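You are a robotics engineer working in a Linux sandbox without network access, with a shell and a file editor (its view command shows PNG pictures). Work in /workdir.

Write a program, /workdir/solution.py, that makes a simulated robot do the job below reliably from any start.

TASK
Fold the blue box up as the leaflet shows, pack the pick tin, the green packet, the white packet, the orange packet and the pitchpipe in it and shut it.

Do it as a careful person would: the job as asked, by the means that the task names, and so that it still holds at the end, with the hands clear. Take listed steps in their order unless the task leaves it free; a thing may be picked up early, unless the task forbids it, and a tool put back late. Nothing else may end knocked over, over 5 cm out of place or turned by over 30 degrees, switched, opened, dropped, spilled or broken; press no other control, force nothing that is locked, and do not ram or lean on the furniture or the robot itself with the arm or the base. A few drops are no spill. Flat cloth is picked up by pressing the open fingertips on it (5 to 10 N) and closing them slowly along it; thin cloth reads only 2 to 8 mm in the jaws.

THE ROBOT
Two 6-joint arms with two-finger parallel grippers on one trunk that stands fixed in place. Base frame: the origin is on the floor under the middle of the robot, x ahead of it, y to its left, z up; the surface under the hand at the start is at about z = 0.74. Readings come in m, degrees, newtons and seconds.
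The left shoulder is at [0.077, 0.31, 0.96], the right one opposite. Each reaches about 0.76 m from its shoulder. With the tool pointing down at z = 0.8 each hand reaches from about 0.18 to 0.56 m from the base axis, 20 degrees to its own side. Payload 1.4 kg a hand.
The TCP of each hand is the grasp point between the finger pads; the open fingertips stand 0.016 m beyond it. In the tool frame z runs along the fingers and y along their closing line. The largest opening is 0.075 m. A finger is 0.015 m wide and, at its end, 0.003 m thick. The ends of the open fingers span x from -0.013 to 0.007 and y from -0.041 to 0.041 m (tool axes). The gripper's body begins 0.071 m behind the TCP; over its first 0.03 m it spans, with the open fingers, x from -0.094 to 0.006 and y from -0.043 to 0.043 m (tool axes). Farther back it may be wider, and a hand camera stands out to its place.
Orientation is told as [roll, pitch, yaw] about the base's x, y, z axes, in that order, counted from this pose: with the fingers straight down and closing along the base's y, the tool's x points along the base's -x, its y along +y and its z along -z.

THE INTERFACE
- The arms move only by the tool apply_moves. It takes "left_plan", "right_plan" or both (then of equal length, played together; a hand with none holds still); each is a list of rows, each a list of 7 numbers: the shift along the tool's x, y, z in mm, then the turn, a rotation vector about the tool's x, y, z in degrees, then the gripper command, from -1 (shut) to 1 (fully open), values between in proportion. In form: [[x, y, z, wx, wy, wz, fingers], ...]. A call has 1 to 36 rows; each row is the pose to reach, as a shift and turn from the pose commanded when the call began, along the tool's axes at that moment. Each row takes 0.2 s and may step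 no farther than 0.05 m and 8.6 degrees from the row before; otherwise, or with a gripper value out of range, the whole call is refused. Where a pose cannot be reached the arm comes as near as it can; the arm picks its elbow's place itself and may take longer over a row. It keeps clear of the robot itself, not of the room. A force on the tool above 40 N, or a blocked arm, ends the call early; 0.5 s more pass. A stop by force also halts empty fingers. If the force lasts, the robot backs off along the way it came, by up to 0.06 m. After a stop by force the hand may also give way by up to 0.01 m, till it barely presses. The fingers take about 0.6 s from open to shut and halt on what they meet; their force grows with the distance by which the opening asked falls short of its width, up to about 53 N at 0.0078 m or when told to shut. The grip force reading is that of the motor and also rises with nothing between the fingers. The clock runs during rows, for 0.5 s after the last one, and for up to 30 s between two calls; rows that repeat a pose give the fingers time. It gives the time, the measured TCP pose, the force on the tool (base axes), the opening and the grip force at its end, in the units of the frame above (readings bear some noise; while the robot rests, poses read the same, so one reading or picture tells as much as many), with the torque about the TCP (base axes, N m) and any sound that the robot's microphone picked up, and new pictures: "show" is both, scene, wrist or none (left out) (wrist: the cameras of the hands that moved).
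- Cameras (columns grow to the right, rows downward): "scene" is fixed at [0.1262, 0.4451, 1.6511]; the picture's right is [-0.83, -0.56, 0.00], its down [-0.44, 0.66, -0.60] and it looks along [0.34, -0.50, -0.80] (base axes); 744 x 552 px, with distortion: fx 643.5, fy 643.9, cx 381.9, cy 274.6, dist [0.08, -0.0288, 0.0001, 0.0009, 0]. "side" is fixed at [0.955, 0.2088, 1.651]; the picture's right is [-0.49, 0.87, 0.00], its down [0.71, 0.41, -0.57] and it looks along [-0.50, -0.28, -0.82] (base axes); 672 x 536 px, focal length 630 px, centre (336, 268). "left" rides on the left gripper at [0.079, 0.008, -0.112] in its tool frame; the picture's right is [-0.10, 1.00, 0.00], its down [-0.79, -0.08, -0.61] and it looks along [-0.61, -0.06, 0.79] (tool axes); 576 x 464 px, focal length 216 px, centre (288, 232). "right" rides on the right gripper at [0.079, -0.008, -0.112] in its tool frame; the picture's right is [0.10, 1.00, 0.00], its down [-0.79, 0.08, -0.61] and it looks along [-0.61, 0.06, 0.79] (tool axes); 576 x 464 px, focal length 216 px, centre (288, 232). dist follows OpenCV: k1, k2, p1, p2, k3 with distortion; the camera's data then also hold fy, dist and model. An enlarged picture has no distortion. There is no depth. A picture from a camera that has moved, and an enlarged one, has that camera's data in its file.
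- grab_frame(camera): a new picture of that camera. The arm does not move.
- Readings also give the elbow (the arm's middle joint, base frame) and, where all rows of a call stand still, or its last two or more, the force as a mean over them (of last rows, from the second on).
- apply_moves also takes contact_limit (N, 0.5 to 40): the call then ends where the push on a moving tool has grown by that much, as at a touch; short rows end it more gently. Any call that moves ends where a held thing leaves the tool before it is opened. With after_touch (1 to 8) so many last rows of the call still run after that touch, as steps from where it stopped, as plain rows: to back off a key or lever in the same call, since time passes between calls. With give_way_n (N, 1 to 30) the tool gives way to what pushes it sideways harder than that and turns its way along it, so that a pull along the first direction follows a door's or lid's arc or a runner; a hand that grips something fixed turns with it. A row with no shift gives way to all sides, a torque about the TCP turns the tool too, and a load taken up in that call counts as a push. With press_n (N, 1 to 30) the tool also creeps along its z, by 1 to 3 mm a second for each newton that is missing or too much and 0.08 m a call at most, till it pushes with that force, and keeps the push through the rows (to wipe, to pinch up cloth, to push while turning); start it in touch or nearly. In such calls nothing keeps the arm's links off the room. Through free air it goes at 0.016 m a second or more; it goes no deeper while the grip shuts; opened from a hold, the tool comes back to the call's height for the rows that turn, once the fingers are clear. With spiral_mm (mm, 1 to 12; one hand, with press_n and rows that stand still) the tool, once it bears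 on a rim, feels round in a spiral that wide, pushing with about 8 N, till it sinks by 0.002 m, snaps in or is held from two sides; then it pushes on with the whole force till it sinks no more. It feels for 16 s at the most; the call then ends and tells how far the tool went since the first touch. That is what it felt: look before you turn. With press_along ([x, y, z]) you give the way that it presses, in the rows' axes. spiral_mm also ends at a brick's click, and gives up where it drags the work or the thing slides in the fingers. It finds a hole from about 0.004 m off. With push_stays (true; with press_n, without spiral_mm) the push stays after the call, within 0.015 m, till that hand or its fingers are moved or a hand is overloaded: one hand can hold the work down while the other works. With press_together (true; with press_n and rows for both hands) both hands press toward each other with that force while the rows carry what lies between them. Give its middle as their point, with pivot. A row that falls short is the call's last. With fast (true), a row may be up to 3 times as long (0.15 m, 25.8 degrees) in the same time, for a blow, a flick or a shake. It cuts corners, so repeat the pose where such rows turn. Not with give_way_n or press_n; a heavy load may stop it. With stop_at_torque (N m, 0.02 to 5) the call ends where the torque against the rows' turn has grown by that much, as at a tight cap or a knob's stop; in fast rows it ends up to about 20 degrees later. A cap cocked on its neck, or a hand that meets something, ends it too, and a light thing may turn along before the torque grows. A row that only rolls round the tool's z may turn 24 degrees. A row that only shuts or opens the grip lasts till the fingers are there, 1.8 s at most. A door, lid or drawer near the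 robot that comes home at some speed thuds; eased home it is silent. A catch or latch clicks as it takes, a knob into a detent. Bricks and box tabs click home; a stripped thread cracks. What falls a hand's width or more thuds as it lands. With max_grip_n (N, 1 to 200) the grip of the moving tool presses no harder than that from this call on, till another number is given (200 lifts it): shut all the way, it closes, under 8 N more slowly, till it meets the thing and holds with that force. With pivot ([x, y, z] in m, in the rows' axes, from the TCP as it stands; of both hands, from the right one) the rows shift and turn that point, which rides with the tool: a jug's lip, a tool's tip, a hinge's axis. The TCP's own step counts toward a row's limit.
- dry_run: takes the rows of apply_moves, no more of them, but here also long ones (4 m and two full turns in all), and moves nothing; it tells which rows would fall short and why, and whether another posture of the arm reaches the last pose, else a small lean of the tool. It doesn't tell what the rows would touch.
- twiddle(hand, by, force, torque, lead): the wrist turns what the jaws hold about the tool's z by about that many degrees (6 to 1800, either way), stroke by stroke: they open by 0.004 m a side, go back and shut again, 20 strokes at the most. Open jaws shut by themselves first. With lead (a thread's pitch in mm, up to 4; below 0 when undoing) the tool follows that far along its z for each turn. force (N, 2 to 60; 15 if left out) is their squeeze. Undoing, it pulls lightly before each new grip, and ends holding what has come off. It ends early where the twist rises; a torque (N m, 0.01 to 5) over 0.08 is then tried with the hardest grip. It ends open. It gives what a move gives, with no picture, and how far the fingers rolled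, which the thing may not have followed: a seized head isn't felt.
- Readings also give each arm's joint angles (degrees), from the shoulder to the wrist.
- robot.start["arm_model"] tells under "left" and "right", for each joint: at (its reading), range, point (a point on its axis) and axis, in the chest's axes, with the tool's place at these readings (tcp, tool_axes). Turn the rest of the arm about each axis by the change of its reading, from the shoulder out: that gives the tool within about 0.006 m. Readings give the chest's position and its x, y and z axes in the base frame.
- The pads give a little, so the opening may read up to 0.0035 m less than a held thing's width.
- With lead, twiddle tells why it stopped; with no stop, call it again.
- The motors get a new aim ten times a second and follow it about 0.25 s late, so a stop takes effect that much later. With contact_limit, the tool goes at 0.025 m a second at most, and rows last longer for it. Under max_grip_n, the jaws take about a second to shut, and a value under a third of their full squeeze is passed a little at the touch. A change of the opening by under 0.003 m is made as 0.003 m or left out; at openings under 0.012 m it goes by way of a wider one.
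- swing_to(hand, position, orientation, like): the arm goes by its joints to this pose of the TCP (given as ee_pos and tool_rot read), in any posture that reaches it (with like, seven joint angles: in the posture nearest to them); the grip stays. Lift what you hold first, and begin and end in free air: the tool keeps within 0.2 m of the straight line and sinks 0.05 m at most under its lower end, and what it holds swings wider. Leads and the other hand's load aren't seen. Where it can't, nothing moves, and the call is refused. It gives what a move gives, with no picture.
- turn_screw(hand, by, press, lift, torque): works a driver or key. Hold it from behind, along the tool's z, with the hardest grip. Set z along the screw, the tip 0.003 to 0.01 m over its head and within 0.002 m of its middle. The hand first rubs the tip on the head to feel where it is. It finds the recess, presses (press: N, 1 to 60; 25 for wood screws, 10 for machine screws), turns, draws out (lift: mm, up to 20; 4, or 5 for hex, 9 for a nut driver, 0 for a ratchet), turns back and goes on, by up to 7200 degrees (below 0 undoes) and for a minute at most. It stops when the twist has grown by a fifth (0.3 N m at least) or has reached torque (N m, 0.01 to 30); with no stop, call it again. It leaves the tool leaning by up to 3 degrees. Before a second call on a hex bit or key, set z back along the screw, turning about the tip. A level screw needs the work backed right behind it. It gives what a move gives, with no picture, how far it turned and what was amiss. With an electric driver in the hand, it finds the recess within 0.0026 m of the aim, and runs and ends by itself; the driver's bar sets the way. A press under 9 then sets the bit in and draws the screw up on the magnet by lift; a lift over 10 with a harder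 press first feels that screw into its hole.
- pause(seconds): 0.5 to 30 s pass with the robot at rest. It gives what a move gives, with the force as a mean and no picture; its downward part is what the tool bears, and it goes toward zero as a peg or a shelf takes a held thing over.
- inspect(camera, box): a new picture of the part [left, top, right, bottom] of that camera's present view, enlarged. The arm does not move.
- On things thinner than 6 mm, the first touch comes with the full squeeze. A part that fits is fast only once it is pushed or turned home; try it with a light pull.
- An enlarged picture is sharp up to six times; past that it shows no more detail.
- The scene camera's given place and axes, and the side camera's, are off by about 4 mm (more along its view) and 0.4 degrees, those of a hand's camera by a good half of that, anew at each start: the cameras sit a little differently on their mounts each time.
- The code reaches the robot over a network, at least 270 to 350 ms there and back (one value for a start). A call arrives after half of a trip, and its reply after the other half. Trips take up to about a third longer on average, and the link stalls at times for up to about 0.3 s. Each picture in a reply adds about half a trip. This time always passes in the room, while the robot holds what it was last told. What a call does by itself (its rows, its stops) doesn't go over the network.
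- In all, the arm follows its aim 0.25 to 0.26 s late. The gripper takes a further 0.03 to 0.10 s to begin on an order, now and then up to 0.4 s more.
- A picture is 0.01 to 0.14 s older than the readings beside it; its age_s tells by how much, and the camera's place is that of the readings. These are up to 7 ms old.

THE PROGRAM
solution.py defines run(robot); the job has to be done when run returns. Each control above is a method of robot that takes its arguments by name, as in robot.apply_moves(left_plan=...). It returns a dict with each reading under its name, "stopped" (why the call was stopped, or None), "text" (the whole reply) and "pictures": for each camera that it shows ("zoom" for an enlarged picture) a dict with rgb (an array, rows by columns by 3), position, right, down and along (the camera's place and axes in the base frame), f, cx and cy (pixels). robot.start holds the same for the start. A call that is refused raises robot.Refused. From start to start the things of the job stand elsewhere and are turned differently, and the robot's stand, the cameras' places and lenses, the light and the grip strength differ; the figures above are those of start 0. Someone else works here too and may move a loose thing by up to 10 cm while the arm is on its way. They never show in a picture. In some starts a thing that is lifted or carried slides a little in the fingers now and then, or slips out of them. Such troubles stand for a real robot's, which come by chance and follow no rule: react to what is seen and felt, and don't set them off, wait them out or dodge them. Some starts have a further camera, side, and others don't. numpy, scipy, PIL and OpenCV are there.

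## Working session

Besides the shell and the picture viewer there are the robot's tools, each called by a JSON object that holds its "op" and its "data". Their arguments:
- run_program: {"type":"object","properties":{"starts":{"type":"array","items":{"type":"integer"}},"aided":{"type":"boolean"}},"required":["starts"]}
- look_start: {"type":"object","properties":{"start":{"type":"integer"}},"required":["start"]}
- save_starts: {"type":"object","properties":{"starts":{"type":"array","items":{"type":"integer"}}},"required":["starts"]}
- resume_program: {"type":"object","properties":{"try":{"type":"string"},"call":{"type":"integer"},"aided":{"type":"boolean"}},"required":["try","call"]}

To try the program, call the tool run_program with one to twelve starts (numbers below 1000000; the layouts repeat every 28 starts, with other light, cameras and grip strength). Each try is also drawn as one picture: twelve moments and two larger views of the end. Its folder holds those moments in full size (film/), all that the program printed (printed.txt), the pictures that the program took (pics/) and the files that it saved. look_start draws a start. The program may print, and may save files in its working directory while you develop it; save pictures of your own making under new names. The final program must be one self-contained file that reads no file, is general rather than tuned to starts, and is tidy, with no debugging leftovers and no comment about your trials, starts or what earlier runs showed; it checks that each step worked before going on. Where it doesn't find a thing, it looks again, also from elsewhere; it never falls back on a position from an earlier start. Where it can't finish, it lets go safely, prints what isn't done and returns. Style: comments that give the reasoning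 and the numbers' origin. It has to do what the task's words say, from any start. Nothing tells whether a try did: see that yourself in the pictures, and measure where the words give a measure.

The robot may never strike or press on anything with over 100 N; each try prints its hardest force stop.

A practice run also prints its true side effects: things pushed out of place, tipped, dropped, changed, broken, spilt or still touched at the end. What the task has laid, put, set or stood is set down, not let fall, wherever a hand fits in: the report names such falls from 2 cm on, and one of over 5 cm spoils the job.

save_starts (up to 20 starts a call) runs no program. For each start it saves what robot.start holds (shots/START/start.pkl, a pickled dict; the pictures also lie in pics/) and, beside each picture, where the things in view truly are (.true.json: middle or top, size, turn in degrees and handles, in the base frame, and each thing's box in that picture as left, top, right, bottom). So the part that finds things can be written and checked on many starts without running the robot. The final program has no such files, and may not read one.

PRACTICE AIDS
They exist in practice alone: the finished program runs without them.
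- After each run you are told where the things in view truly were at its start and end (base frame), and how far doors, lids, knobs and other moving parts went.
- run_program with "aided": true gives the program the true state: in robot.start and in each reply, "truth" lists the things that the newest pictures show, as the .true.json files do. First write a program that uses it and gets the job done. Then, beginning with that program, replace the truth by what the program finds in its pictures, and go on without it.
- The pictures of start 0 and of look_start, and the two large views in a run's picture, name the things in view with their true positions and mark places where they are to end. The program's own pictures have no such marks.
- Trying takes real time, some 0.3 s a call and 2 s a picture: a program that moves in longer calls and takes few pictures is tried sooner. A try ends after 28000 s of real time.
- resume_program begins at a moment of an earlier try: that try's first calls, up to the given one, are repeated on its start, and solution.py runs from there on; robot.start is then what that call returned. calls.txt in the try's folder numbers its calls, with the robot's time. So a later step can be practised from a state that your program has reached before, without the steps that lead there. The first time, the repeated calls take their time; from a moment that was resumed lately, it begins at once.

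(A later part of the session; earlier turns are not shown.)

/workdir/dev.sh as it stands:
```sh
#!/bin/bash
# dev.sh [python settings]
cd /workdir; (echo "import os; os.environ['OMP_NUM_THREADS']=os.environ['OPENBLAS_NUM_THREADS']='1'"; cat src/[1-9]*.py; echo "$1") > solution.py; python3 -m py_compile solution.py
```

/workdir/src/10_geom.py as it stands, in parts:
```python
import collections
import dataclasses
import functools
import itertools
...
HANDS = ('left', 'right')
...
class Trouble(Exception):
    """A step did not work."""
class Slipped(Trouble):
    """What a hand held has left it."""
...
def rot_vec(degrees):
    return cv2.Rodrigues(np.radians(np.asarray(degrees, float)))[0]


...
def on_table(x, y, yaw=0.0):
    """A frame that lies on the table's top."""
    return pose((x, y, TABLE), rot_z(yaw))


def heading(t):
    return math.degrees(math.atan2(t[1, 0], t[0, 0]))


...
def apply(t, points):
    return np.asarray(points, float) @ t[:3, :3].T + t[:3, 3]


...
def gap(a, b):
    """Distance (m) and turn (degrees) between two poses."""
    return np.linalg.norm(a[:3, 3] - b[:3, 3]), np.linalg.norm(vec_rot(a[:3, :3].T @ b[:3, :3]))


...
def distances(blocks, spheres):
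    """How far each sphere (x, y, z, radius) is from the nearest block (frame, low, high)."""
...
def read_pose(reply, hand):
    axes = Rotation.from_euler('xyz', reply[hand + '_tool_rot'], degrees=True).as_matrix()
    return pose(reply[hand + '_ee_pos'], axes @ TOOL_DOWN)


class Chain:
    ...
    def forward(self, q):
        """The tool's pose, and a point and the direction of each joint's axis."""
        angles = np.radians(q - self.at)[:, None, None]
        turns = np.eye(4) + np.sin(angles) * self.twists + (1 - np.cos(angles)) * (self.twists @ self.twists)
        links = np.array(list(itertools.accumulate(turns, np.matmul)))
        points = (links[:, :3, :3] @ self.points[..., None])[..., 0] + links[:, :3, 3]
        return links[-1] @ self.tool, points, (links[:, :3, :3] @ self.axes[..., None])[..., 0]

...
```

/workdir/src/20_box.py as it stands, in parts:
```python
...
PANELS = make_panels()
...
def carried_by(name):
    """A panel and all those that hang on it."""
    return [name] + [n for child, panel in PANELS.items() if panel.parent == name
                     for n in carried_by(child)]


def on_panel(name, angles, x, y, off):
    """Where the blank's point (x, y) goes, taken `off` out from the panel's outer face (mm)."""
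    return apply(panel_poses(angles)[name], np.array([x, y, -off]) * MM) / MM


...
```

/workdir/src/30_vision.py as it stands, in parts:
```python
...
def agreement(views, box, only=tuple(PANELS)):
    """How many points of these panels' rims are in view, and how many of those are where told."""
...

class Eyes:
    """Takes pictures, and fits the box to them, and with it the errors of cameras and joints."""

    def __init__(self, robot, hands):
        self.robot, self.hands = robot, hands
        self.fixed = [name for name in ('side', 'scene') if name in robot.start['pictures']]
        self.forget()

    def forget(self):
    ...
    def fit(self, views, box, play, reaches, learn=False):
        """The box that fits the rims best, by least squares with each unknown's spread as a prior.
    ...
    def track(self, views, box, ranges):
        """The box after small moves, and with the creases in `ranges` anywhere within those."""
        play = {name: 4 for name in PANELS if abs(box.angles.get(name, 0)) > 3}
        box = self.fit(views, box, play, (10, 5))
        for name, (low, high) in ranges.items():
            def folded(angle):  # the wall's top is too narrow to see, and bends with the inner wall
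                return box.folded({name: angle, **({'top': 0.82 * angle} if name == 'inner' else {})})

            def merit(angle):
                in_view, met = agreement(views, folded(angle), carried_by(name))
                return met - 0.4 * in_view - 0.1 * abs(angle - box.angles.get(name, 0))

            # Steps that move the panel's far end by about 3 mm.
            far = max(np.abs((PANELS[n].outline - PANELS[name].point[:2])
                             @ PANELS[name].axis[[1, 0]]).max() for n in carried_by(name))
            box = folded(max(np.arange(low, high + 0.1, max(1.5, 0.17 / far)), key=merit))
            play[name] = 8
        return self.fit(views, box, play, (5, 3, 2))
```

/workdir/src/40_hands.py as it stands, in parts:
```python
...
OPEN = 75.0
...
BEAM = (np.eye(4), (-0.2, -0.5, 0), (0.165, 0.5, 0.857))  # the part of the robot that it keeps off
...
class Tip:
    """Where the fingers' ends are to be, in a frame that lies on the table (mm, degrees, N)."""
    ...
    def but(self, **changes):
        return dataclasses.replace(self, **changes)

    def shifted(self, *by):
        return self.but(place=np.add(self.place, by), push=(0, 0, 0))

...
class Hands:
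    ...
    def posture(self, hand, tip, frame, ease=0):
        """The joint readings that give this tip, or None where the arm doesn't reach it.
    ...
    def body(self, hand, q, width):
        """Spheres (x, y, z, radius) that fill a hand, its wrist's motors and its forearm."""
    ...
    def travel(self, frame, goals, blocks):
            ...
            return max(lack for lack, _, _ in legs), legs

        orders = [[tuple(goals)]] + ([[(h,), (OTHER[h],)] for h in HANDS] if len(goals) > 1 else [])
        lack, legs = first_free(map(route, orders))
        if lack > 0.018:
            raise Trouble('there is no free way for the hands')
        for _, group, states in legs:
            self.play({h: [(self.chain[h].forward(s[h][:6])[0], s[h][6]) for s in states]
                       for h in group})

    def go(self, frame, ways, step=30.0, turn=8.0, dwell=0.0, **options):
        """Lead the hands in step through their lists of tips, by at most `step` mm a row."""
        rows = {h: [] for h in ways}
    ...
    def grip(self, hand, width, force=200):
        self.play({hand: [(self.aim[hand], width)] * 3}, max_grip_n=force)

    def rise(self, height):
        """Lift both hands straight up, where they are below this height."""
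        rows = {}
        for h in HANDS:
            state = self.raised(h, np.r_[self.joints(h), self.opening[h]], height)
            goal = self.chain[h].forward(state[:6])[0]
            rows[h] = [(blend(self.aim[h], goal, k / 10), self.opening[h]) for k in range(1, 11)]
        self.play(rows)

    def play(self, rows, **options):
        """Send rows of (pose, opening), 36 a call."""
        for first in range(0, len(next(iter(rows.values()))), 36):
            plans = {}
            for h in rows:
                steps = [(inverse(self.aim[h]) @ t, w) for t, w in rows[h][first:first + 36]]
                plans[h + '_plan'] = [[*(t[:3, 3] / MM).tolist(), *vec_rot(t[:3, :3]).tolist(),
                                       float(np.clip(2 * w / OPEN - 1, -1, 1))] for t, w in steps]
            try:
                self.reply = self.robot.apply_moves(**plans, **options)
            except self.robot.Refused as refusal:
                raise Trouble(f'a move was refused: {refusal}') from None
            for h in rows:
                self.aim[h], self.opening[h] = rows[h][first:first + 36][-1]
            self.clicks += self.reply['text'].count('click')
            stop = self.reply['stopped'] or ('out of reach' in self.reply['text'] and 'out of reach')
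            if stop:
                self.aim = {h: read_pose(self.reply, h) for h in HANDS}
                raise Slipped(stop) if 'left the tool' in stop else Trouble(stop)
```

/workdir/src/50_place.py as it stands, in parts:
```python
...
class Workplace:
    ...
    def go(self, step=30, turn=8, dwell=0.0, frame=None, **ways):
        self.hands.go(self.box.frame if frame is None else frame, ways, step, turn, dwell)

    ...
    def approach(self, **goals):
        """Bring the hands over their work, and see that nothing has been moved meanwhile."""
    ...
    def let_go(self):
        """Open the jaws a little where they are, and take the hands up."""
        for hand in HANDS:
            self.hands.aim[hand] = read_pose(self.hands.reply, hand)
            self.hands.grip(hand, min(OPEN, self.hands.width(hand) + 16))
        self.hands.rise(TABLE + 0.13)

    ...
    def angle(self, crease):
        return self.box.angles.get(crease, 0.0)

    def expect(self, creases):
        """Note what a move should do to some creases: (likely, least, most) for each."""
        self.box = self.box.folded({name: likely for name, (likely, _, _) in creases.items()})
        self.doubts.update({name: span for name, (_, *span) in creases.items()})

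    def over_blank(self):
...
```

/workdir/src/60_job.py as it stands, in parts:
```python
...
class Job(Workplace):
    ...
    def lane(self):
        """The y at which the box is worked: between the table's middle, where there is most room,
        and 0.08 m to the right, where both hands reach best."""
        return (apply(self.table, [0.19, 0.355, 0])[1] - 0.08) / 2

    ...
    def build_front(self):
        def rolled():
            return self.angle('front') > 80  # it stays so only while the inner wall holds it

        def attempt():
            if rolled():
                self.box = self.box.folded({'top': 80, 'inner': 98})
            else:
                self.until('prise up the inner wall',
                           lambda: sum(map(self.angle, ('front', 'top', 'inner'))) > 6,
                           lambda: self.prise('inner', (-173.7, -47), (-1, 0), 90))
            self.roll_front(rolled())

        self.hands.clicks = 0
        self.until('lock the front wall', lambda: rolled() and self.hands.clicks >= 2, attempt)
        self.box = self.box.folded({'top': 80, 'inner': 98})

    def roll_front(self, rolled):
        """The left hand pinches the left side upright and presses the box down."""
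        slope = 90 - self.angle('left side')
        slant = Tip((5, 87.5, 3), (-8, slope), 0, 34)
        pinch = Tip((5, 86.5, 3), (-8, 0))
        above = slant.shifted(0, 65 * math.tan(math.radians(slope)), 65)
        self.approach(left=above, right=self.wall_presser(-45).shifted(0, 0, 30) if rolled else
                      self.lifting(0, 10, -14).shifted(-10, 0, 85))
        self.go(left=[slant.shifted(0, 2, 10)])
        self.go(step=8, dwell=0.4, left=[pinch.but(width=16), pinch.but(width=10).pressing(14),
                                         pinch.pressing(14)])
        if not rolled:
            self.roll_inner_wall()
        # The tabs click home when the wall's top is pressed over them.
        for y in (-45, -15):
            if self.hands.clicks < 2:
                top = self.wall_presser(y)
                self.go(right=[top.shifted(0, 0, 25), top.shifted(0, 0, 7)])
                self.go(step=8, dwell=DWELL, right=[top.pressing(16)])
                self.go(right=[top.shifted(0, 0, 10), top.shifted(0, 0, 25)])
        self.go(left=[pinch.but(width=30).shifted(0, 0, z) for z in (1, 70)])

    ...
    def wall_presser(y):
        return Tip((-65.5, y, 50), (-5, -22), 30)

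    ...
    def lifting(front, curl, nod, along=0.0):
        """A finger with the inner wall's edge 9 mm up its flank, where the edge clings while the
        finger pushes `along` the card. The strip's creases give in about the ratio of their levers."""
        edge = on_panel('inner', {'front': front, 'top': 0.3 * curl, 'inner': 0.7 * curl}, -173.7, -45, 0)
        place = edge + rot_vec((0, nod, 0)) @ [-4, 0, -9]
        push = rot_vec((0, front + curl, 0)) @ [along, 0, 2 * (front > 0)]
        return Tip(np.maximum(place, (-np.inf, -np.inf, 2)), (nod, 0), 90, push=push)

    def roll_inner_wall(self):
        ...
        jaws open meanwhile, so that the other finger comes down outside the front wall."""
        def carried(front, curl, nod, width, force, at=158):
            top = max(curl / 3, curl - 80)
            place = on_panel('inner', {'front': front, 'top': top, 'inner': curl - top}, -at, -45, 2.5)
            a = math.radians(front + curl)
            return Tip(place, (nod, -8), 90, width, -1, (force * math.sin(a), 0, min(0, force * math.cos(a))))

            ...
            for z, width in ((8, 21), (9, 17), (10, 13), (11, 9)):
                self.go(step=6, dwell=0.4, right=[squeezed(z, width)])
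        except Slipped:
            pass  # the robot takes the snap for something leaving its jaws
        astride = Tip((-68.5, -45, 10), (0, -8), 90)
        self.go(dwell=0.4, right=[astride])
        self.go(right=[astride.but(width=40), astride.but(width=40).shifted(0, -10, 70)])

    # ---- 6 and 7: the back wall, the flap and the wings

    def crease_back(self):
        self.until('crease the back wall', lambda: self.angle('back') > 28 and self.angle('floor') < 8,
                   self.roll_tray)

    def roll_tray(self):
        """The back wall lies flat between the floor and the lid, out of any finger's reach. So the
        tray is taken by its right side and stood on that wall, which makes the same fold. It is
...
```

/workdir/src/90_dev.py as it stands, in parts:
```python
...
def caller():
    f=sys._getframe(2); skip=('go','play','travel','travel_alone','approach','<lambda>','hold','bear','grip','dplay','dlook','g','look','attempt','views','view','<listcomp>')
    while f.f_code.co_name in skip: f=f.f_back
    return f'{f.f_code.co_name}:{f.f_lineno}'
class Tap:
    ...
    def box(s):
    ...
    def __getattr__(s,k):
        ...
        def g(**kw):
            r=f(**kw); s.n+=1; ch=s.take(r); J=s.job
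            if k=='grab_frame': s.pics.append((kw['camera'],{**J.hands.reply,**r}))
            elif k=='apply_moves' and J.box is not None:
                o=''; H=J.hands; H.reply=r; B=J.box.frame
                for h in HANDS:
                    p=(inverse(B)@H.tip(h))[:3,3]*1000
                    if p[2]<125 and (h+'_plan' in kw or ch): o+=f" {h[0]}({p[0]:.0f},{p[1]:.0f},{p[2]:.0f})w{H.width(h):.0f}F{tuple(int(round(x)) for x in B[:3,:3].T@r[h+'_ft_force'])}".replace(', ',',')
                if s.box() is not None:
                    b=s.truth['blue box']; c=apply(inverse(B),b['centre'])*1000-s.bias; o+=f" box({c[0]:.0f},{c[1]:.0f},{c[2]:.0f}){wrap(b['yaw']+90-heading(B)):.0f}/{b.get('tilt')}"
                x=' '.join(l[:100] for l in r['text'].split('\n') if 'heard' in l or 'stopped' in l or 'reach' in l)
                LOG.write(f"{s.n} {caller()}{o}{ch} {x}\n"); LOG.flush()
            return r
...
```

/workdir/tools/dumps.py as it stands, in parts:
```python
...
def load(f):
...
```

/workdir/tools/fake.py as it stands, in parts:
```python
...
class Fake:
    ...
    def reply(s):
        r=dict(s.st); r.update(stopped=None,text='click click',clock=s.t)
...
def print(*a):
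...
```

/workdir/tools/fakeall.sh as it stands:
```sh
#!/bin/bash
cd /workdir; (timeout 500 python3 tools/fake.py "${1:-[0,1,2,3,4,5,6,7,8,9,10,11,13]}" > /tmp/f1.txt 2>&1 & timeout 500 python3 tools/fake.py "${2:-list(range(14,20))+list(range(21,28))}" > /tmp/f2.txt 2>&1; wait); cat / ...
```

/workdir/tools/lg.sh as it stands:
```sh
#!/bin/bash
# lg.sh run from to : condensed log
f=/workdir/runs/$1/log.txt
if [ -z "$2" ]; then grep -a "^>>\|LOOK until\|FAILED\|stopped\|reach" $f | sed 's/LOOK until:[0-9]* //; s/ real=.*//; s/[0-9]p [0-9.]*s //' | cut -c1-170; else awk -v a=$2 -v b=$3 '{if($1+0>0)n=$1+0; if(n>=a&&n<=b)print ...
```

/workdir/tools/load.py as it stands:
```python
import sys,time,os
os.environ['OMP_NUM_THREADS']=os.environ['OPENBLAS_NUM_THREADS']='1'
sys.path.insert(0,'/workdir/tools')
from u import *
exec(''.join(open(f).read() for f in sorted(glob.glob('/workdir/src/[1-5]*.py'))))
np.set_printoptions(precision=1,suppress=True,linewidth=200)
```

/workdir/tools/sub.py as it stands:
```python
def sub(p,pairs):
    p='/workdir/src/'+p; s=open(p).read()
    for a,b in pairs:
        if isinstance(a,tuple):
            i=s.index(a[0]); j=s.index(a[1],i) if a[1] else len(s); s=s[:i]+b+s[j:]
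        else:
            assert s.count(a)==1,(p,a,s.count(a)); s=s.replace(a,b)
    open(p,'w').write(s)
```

```bash
cd /workdir; tools/lg.sh 064_start0 271 279 260;  tools/lg.sh 064_start0 305 367 190 | grep -v "LOOK\|let_go\|rise:"
```

```text
271 roll_front:1580 l(6,102,69)w34F(0,0,2) r(-189,-46,87)w0F(0,0,1) box(-0,-0,2)0/0 
275 LOOK roll_front:1580 4p 0.4s 861/778 e(-0,-0)0.0
276 roll_front:1582 l(5,90,16)w34F(0,0,3) box(-0,-0,2)0/0 
277 roll_front:1583 l(5,87,3)w2F(1,0,18) r(-190,-47,86)w0F(1,0,2) box(-0,1,1)0/0 ls:89 
278 roll_inner_wall:1628 r(-188,-46,48)w0F(0,0,2) box(-0,1,1)0/0 right hand out of reach, approached as far as the arm can: row 2 (row 2: the arm would meet the robo
>> Could not lock the front wall (out of reach); looking again.
279 let_go:1060 l(5,93,3)w18F(0,4,17) r(-189,-47,48)w0F(-1,0,1) box(-0,1,1)0/0 ls:79 
305 tow:1393 r(2,-85,20)w2F(-2,-2,2) box(-1,1,2)1/0 rs:90 
306 tow:1395 r(0,-84,20)w2F(-4,0,0) box(-4,5,2)1/0 
307 tow:1396 r(1,-90,72)w43F(0,1,-2) box(-4,5,2)1/0 rs:81 
311 roll_front:1580 l(3,108,52)w34F(0,-1,2) r(-186,-44,89)w0F(0,0,2) box(1,2,2)0/0 
316 roll_front:1582 l(1,100,4)w34F(-1,4,19) box(1,1,2)0/0 
317 roll_front:1583 l(-3,103,-5)w2F(3,1,32) r(-186,-45,89)w0F(0,0,1) box(-3,16,1)-3/0 ls:92 
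318 roll_inner_wall:1628 r(-184,-44,5)w0F(0,0,2) box(-3,16,1)-3/0 
319 roll_inner_wall:1629 l(-3,103,-5)w2F(1,2,33) r(-130,-49,73)w0F(-3,0,0) box(-2,15,1)-2/0 inner:17 top:30 front:29 
320 roll_inner_wall:1630 l(-3,102,-5)w2F(2,3,32) r(-49,-48,67)w25F(-3,-2,4) box(-2,15,1)-2/0 rfe:97 inner:20 top:46 front:90 
321 roll_inner_wall:1632 l(-3,102,-5)w2F(1,2,32) r(-64,-47,22)w30F(-2,-2,5) box(-2,15,1)-2/0 rfe:89 rs:89 inner:76 top:72 front:87 
322 roll_inner_wall:1636 l(-3,102,-5)w2F(2,2,31) r(-64,-47,10)w24F(1,2,5) box(-2,15,1)-2/0 inner:85 front:88 top:77 
323 roll_inner_wall:1639 l(-3,102,-5)w2F(2,2,33) r(-66,-47,10)w21F(1,0,4) box(-2,15,1)-2/0 inner:88 
324 roll_inner_wall:1639 l(1,99,3)w2F(1,0,12) r(-69,-46,10)w17F(-1,0,1) box(-2,15,1)-2/0 inner:95 top:75 stopped in row 3 (right hand): the held thing left the tool; the commanded pose is no
325 roll_inner_wall:1643 l(2,99,3)w2F(0,1,13) r(-71,-46,10)w8F(3,1,3) box(-1,15,1)-1/0 front:90 inner:112 top:68 
326 roll_inner_wall:1644 l(2,99,3)w2F(1,2,13) r(-68,-56,78)w40F(0,0,-1) box(-1,15,1)-1/0 rfe:88 inner:59 top:43 rs:81 front:51 
327 roll_front:1591 l(2,99,3)w2F(1,1,13) r(-63,-45,59)w0F(-3,-1,4) box(-1,15,1)-1/0 inner:65 top:47 
328 roll_front:1592 l(2,99,3)w2F(2,1,13) r(-66,-46,49)w0F(1,-2,23) box(-1,15,1)-1/0 rfe:91 inner:72 rs:90 top:52 front:46 
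329 roll_front:1593 l(2,99,3)w2F(0,1,15) r(-66,-44,75)w0F(0,-1,-3) box(-1,15,1)-1/0 rfe:88 inner:59 top:43 rs:81 
330 roll_front:1591 l(2,99,3)w2F(1,0,13) r(-65,-14,58)w0F(-1,-1,4) box(-1,15,1)-1/0 inner:68 top:48 
331 roll_front:1592 l(2,99,3)w2F(2,1,13) r(-67,-16,49)w0F(-1,-1,21) box(-1,15,1)-1/0 rfe:93 inner:73 top:52 front:42 rs:90 
332 roll_front:1593 l(2,99,3)w2F(0,2,13) r(-67,-14,74)w0F(1,-1,-2) box(-1,15,1)-1/0 inner:59 rfe:88 top:43 front:44 rs:81 
333 roll_front:1594 l(2,91,61)w30F(0,0,-2) r(-66,-14,74)w0F(1,-1,-2) box(-1,9,2)-1/0 ls:80 
338 roll_front:1580 l(1,102,59)w33F(1,0,0) box(1,1,2)-0/0 
339 roll_front:1580 r(-185,-43,88)w0F(-2,0,2) box(1,1,2)-0/0 
344 roll_front:1582 l(1,93,7)w33F(-1,1,2) box(1,0,2)-0/0 
345 roll_front:1583 l(-2,88,0)w2F(4,0,26) r(-186,-46,88)w0F(-1,0,1) box(1,0,2)-0/0 ls:89 
346 roll_inner_wall:1628 r(-80,-45,61)w0F(-3,-3,2) box(1,0,2)1/0 
347 roll_inner_wall:1629 l(-2,88,0)w2F(3,0,25) r(-78,-45,58)w0F(-3,-4,2) box(1,0,1)1/0 inner:63 top:46 
348 roll_inner_wall:1630 l(-2,88,0)w2F(2,1,26) r(-50,-45,65)w25F(-1,0,1) box(1,0,1)1/0 top:44 front:40 
349 roll_inner_wall:1632 l(-2,88,0)w2F(1,1,26) r(-70,-44,20)w30F(-4,-2,1) box(1,0,1)1/0 front:25 inner:45 top:32 
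350 roll_inner_wall:1636 r(-61,-45,9)w25F(0,0,1) box(1,0,1)1/0 
351 roll_inner_wall:1639 r(-63,-45,8)w21F(1,1,0) box(1,0,1)1/0 
352 roll_inner_wall:1639 r(-64,-45,8)w16F(2,1,-1) box(1,0,1)1/0 
353 roll_inner_wall:1639 r(-66,-45,8)w13F(3,2,-2) box(1,0,1)1/0 
354 roll_inner_wall:1639 r(-69,-46,9)w9F(2,1,-1) box(1,0,1)1/0 
355 roll_inner_wall:1643 l(-2,88,0)w2F(2,0,26) r(-68,-46,9)w2F(2,0,0) box(1,0,1)1/0 rfe:90 
356 roll_inner_wall:1644 l(-2,88,0)w2F(1,2,26) r(-68,-57,77)w40F(1,0,-2) box(-0,0,1)-0/0 rfe:88 
357 roll_front:1591 r(-65,-46,57)w0F(0,-1,2) box(-0,0,1)-0/0 
358 roll_front:1592 l(-2,88,-0)w2F(-1,1,26) r(-70,-55,40)w0F(-1,1,1) box(-0,0,1)-0/0 rfe:106 rs:83 
359 roll_front:1593 l(-2,88,-0)w2F(0,1,26) r(-64,-46,73)w0F(0,1,-3) box(-0,0,1)-0/0 rfe:88 rs:80 
360 roll_front:1591 r(-65,-14,57)w0F(-2,0,2) box(-0,0,2)-0/0 
361 roll_front:1592 r(-70,-29,39)w0F(0,0,2) box(-0,0,1)-0/0 
362 roll_front:1593 r(-65,-16,71)w0F(-1,0,-2) box(-0,0,1)-0/0 
363 roll_front:1594 l(2,89,63)w30F(5,-4,-1) r(-65,-16,72)w0F(-1,0,-2) box(-0,-1,1)1/0 ls:78 
```

```bash
cd /workdir; cat > /tmp/t.py <<'E'
exec(open('/workdir/tools/dumps.py').read())
for n in (275,315):
    d,W,views=load(f'/workdir/runs/064_start0/look{n}.pkl'); H=W.hands
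    print(W.box.frame[:2,3],heading(W.box.frame))
    for z in (85,48,25,0):
      for nod in (-14,-8):
        tip=W.lifting(-2,10,nod).shifted(-10,0,z); q=H.posture('right',tip,W.box.frame); b=H.body('right',q,0); dd=distances([BEAM],b)
        l=H.body('left',H.posture('left',Tip((5,86.5,3),(-8,0)),W.box.frame),0)
        tool,pts,_=H.chain['right'].forward(q)
        print(z,nod,round(dd.min()*1000),b[dd.argmin()].round(3),q.round(),'cam',apply(tool,[.079,0,-.112]).round(3),round((cdist(l[:,:3],b[:,:3])-l[:,3:]-b[:,3]).min()*1000))
E
python3 /tmp/t.py; ls runs/064_start0 | head -20 | tr '\n' ' '
```

```text
[ 0.4 -0.1] 2.952550014523183
85 -14 36 [ 0.2 -0.1  0.9  0. ] [ 60.   3. 137.  34. 100. -34.] cam [ 0.2 -0.2  0.9] 82
85 -8 41 [ 0.2 -0.1  0.9  0. ] [ 57.   5. 133.  39.  95. -36.] cam [ 0.2 -0.2  1. ] 75
48 -14 8 [ 0.2 -0.1  0.9  0. ] [ 60.   9. 140.  24. 100. -34.] cam [ 0.2 -0.2  0.9] 67
48 -8 16 [ 0.2 -0.1  0.9  0. ] [ 57.  11. 137.  29.  95. -36.] cam [ 0.2 -0.2  0.9] 59
25 -14 -7 [ 0.2 -0.1  0.9  0. ] [ 60.  14. 142.  18. 100. -34.] cam [ 0.2 -0.2  0.9] 64
25 -8 2 [ 0.2 -0.1  0.9  0. ] [ 57.  16. 138.  23.  95. -36.] cam [ 0.2 -0.2  0.9] 56
0 -14 -7 [ 0.2 -0.1  0.8  0. ] [ 60.  20. 143.  11. 100. -34.] cam [ 0.2 -0.2  0.9] 60
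0 -8 1 [ 0.2 -0.1  0.8  0. ] [ 57.  21. 140.  16.  95. -36.] cam [ 0.2 -0.2  0.9] 45
[ 0.4 -0.1] 0.925616458034492
85 -14 43 [ 0.2 -0.1  0.9  0. ] [ 59.   5. 135.  34. 100. -32.] cam [ 0.2 -0.2  0.9] 82
85 -8 48 [ 0.2 -0.1  0.9  0. ] [ 55.   7. 131.  39.  95. -35.] cam [ 0.2 -0.2  1. ] 75
48 -14 13 [ 0.2 -0.   0.9  0. ] [ 59.  11. 138.  25. 100. -32.] cam [ 0.2 -0.2  0.9] 67
48 -8 22 [ 0.2 -0.   0.9  0. ] [ 55.  13. 135.  29.  95. -35.] cam [ 0.2 -0.2  0.9] 59
25 -14 2 [ 0.2 -0.   0.9  0. ] [ 59.  16. 140.  18. 100. -32.] cam [ 0.2 -0.2  0.9] 64
25 -8 11 [ 0.2 -0.   0.9  0. ] [ 55.  17. 137.  23.  95. -35.] cam [ 0.2 -0.2  0.9] 56
0 -14 2 [ 0.2 -0.   0.8  0. ] [ 59.  21. 141.  11. 100. -32.] cam [ 0.2 -0.2  0.9] 61
0 -8 10 [ 0.2 -0.   0.8  0. ] [ 55.  22. 138.  17.  95. -35.] cam [ 0.2 -0.2  0.9] 45
calls.txt film film.png log.txt look026.pkl look031.pkl look039.pkl look050.pkl look055.pkl look066.pkl look071.pkl look082.pkl look087.pkl look098.pkl look103.pkl look114.pkl look118.pkl look125.pkl look129.pkl look136.pkl 
```

```bash
cd /workdir; python3 - <<'E'
exec(open('/workdir/tools/sub.py').read())
sub('40_hands.py',[("""            stop = self.reply['stopped'] or ('out of reach' in self.reply['text'] and 'out of reach')
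            if stop:
                self.aim = {h: read_pose(self.reply, h) for h in HANDS}
                raise Slipped(stop) if 'left the tool' in stop else Trouble(stop)
""","""            stop = self.reply['stopped']
            if stop or 'out of reach' in self.reply['text']:
                # A stop puts the aims of both arms where the arms are.
                self.aim.update({h: read_pose(self.reply, h) for h in (HANDS if stop else rows)})
                raise Slipped(stop) if stop and 'left the tool' in stop else Trouble(stop or 'out of reach')
"""),
("""        self.play(rows)

""","""        self.play(rows)
        for h in HANDS:
            self.confirm_aim(h)

    def confirm_aim(self, hand):
        \"\"\"Rows count from the pose last commanded, which a call that fell short leaves in doubt. In
        free air a hand rests within 4 mm of it; if this one doesn't, its aim is set anew.\"\"\"
        here = read_pose(self.reply, hand)
        shift, turn = gap(self.aim[hand], here)
        if shift > 0.006 or turn > 2:
            self.aim[hand] = here
            with contextlib.suppress(self.robot.Refused):
                self.reply = self.robot.swing_to(
                    hand=hand, position=self.reply[hand + '_ee_pos'], orientation=self.reply[hand + '_tool_rot'],
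                    like=self.reply[hand + '_joint angles'])

"""),
("""                       for h in group})
""","""                       for h in group})
        for h in HANDS:
            self.confirm_aim(h)
""")])
sub('10_geom.py',[("import collections\n","import collections\nimport contextlib\n")])
sub('50_place.py',[("""            self.hands.aim[hand] = read_pose(self.hands.reply, hand)
            self.hands.grip(hand, min(OPEN, self.hands.width(hand) + 16))
""","""            with contextlib.suppress(Trouble):
                self.hands.grip(hand, min(OPEN, self.hands.width(hand) + 16))
""")])
sub('30_vision.py',[(("        for name, (low, high) in ranges.items():\n            def folded",None),'''        if ranges:
            found = [seek_creases(views, box, ranges)]
            if found[0][1] < 0.7:  # the first search took the last crease to be where it should
                name, (low, high) = list(ranges.items())[-1]
                found += [seek_creases(views, creased(box, name, a), ranges) for a in np.arange(low, high, 15)]
            box = max(found, key=lambda result: result[0])[2]
        return self.fit(views, box, {**play, **dict.fromkeys(ranges, 8)}, (5, 3, 2))
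'''),
("class Eyes:",'''def creased(box, name, angle):
    """The box with one crease folded. The wall's top is too narrow to see, and goes with the inner wall."""
    return box.folded({name: angle, **({'top': 0.82 * angle} if name == 'inner' else {})})


def seek_creases(views, box, ranges):
    """Find one crease after the other within its range. Gives the merit of the result, the share
    of those panels' rims that it explains, and the box."""
    def merit(box, panels):
        in_view, met = agreement(views, box, panels)
        return met - 0.4 * in_view, met / max(in_view, 1)

    for name, (low, high) in ranges.items():
        # Steps that move the panel's far end by about 3 mm.
        far = max(np.abs((PANELS[n].outline - PANELS[name].point[:2]) @ PANELS[name].axis[[1, 0]]).max()
                  for n in carried_by(name))
        angles = np.arange(low, high + 0.1, max(1.5, 0.17 / far))
        merits = [merit(creased(box, name, angle), carried_by(name))[0] for angle in angles]
        box = creased(box, name, angles[np.argmax(merits - 0.1 * np.abs(angles - box.angles.get(name, 0)))])
    return *merit(box, {n: 0 for name in ranges for n in carried_by(name)}), box


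class Eyes:''')])
sub('60_job.py',[("""        self.hands.clicks = 0
""","""        self.station = on_table(0.44, self.lane())  # farther out, so that the hand clears the trunk
        self.hands.clicks = 0
"""),
("""        self.approach(left=above, right=self.wall_presser(-45).shifted(0, 0, 30) if rolled else
                      self.lifting(0, 10, -14).shifted(-10, 0, 85))
""","""        self.approach(left=above, right=self.wall_presser(-45).shifted(0, 0, 30) if rolled else
                      Tip((-175, -45, 100), (-8, 0), 90))
"""),
(("        def carried(front, curl, nod, width, force, at=158):","    # ---- 6 and 7"),'''        def carried(front, curl, off=2.5):
            a = front + curl
            nod, width, force, at = (np.interp(a, (123, 145, 163, 178, 190, 203, 221, 243), values) for values in (
                (-20, -18, -12, -8, -5, -5, -3, 0), (0, 0, 25, 52, 66, 66, 52, 30),
                (3, 4, 5, 7, 8, 8, 7, 3), (162, 160, 158, 156, 156, 156, 158, 160)))
            top = max(curl / 3, curl - 80)
            place = on_panel('inner', {'front': front, 'top': top, 'inner': curl - top}, -at, -45, off)
            push = rot_vec((0, a, 0)) @ [0, 0, force]
            return Tip(place, (nod, -8), 90, width, -1, np.minimum(push, (np.inf, np.inf, 0)))

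        def squeezed(z, width):  # the outer pad stays on the front wall's face
            return Tip((-73.5, -45, z), (0, -8), 90, width, 1)

        front, curl = self.angle('front'), self.angle('top') + self.angle('inner')
        self.expect({h + ' side': (90, 60, 95) for h in HANDS} | {'front': (90, 0, 100), 'inner': (98, 0, 110)})
        if front + curl < 75:
            self.go(right=[self.lifting(front, curl, -8).shifted(-9, 0, 0)])
            self.go(step=7, right=[self.lifting(front, curl, -14, 4)] + [
                self.lifting(f, max(c, curl), nod, along) for f, c, nod, along in
                ((6, 20, -14, 5), (15, 27, -17, 4), (28, 32, -20, 2), (42, 36, -20, 0)) if f > front + 4])
        else:  # it has sprung back from an earlier attempt, and already leans inward
            self.go(right=[carried(front, curl, 20).shifted(0, 0, z) for z in (25, 0)])
        way = [carried(f, max(c, curl)) for f, c in ((60, 40), (78, 45), (90, 55), (88, 75), (86, 92), (85, 105),
                                                     (85, 118), (86, 135), (88, 155)) if f > front or c > curl]
        self.go(step=9, right=way)
        # Squeezed low down, the tabs scrape over the floor and snap into its slots.
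        self.go(step=6, right=[squeezed(20, 22), squeezed(8, 25)])
        with contextlib.suppress(Slipped):  # the robot takes the snap for something leaving its jaws
            for z, width in ((8, 21), (9, 17), (10, 13)):
                self.go(step=6, dwell=0.4, right=[squeezed(z, width)])
        astride = Tip((-68.5, -45, 10), (0, -8), 90)
        # A hard grip keeps the inner wall up by friction, so it is eased till the tabs drop.
        for force in (25, 8, 4):
            with contextlib.suppress(Slipped):
                self.hands.go(self.box.frame, {'right': [astride]}, dwell=0.8, max_grip_n=force)
        self.hands.grip('right', 16)
        self.go(right=[astride.but(width=40), astride.but(width=40).shifted(0, -10, 70)])

''')])
sub('50_place.py',[("""        self.box = self.box.folded({name: likely for name, (likely, _, _) in creases.items()})
        self.doubts.update({name: span for name, (_, *span) in creases.items()})
""","""        for name, (likely, *span) in creases.items():
            self.box, self.doubts[name] = creased(self.box, name, likely), span
""")])
E
sed -n 1,60p tools/fake.py | cut -c1-220
```

```text
"""kinematic stand-in: runs the whole job with perfect sight; reports reach and clearance"""
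exec(open('/workdir/tools/load.py').read().replace('[1-5]','[1-6]'))
OX={2:.05,3:.05,23:.05,26:.05,1:-.05,9:-.05,14:-.05,17:-.05,27:-.05}
OY={**{i:-.05 for i in(1,2,9,11,14,15,25,26)},**{i:-.1 for i in (7,8,13,27)}}
def table(i): i%=28; return on_table(.24+OX.get(i,0),-.435+OY.get(i,0)) if i!=20 else on_table(.55,-.14,44.5)
class Fake:
    class Refused(Exception): pass
    def __init__(s,i):
        s.st=pickle.load(open(f'/workdir/shots/{i}/start.pkl','rb')); s.ch={h:Chain(s.st,h) for h in HANDS}
        s.T={h:read_pose(s.st,h) for h in HANDS}; s.q={h:np.array(s.st[h+'_joint angles'])[Chain.USED] for h in HANDS}; s.w={h:75 for h in HANDS}
        s.t=0; s.job=None; s.held={}; s.start=s.reply(); s.m={}; s.calls=0
    def reply(s):
        r=dict(s.st); r.update(stopped=None,text='click click',clock=s.t)
        for h in HANDS:
            r[h+'_ee_pos']=s.T[h][:3,3]; r[h+'_tool_rot']=Rotation.from_matrix(s.T[h][:3,:3]@TOOL_DOWN).as_euler('xyz',degrees=True)
            q=np.zeros(7); q[Chain.USED]=s.q[h]; r[h+'_joint angles']=q; r[h+'_grip_width']=max(s.w[h],s.held.get(h,0))*MM
        return r
    def note(s,k,v):
        f=sys._getframe(); names=[]
        while f: names.append(f.f_code.co_name); f=f.f_back
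        names=[n for n in names if n not in('note','np2','check','apply_moves','play','go','<lambda>','until','attempt','<module>','main','hold','approach','grip','travel_alone')]
        names+=['end','end']; key=(names[1]+'*' if names[0]=='travel' and names[1]!='travel' else names[2]+'*' if names[0]=='travel' else names[0],k)
        s.m[key]=min(s.m.get(key,999),v)
    def check(s):
        J=s.job
        if J is None or J.table is None: return
        B={h:J.hands.body(h,s.q[h],s.w[h]) for h in HANDS}; A=np.vstack(list(B.values())); l,r=B.values()
        s.note('hands',(cdist(l[:,:3],r[:,:3])-l[:,3:]-r[:,3]).min()*1000)
        s.note('beam',distances([BEAM],A).min()*1000+10)
        for n,b in zip(('wall','bench','brush','leaflet'),ROOM[1:]): s.note(n,distances([(J.table,*b)],A).min()*1000)
        s.note('table',distances([(J.table,*ROOM[0])],A[A[:,3]>0.0115]).min()*1000+5)
    def apply_moves(s,**kw):
        T0=dict(s.T); n=len(kw.get('left_plan') or kw['right_plan']); s.calls+=1
        for k in range(n):
            ch=False
            for h in HANDS:
                if h+'_plan' in kw:
                    r=kw[h+'_plan'][k]; T=T0[h]@pose(np.array(r[:3])*MM,rot_vec(r[3:6])); g=gap(T,s.T[h])
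                    assert g[0]<0.05 and g[1]<8.6,g
                    s.T[h]=T; s.w[h]=(r[6]+1)*37.5; q0=s.q[h]; s.q[h],ok=s.ch[h].solve(T,s.q[h],0)
                    if not ok: s.note('joint '+h,-1)
                    if 'max_grip_n' in kw: s.held[h]={15:66,200:0}.get(kw['max_grip_n'],getattr(s,'across',0))
                    ch|=g[0]>1e-5 or g[1]>1e-3
            if ch: s.check()
        s.t+=n*.2+.9
        return s.reply()
class FakeJob(Job):
    def look(s,step_back=False): s.doubts={}; s.nlooks=getattr(s,'nlooks',0)+1
    def locate(s,thing,hand): pass
    def carry(s,thing,grip,end,height): s.hands.robot.across=min(np.ptp(grip.rim[:,1])*1000,grip.tip.width-8); s.log.append(f'^{height}'); return super().carry(thing,grip,end,height)
    def shift_thing(s,thing,spots):
        if len(s.log)>22: raise Trouble('loop')
        a=s.places[thing]; ok=super().shift_thing(thing,spots); s.log.append(f'{thing.name[:2]}:{gap(a,s.places[thing])[0]*1000:.0f}' if ok else thing.name[:2]+':NO'); return ok
    def survey(s):
        s.hands.rise(1.04); s.hands.travel(np.eye(4), {'left': PARKED['left']}, [BEAM]); t=truth(s.i); s.log=[]
        s.table=table(s.i); b=t['blue box']; s.box=Box(on_table(*b['centre'][:2],b['yaw']+90),{})
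        s.eyes.views=lambda h:[]; s.eyes.view=lambda h:None; s.eyes.feel=lambda *a:0; s.log.append(f'T{len(s.tour())}')
        s.places={th:on_table(*t[th.name]['centre'][:2],t[th.name]['yaw']) for th in THINGS}
        tips = {h: Tip((-25, k * 62, CARD + 2), (-18, k * 16)) for h, k in SIGN.items()}; f=s.over_blank(); s.reach_for_box(tips,f); s.bear(f,tips,14); s.go(frame=f, **{h: [tip.shifted(0, 0, 60)] for h, tip in tips.items
_np=Hands.needed_posture
```

```bash
cd /workdir; python3 - <<'E'
exec(open('/workdir/tools/sub.py').read())
sub('90_dev.py',[("            elif k=='apply_moves' and","            elif k=='swing_to': LOG.write(f\">> {s.n} RESYNC {kw['hand']} {caller()}\\n\")\n            elif k=='apply_moves' and")])
E
tools/fakeall.sh '[0,2,7]' '[27,9,13]'; ./dev.sh "STOP=None"
```

```text
0 0 0 570s 212 6 T12 ^57 ^15 gr:171 ^57 ^15 wh:102 ^57 ^57 ^57 | 
2 0.05 -0.05 639s 242 7 T8 ^15 pi:126 ^15 gr:45 ^15 wh:40 ^15 pi:100 ^57 ^57 ^15 wh:261 ^57 ^57 ^57 | sweep/ease left:-6
7 0 -0.1 635s 242 7 T12 ^15 pi:80 ^26 gr:200 ^26 wh:141 ^57 ^57 ^15 wh:261 ^57 ^15 or:161 ^57 ^57 | carry*/bench:5 carry/bench:5 carry/brush:6 sweep/ease left:-6
27 -0.05 -0.1 595s 223 7 T12 ^57 ^15 gr:144 ^57 ^57 wh:80 ^57 ^15 or:102 ^57 ^57 | sweep/ease left:-6
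9 -0.05 -0.05 570s 215 5 T12 ^15 wh:60 ^57 ^57 ^57 ^15 or:146 ^57 ^57 | 
13 0 -0.1 587s 214 6 T8 ^15 gr:20 ^57 ^15 gr:57 ^57 ^57 ^57 ^57 | carry*/brush:7 carry/brush:2 sweep/ease left:-6
```

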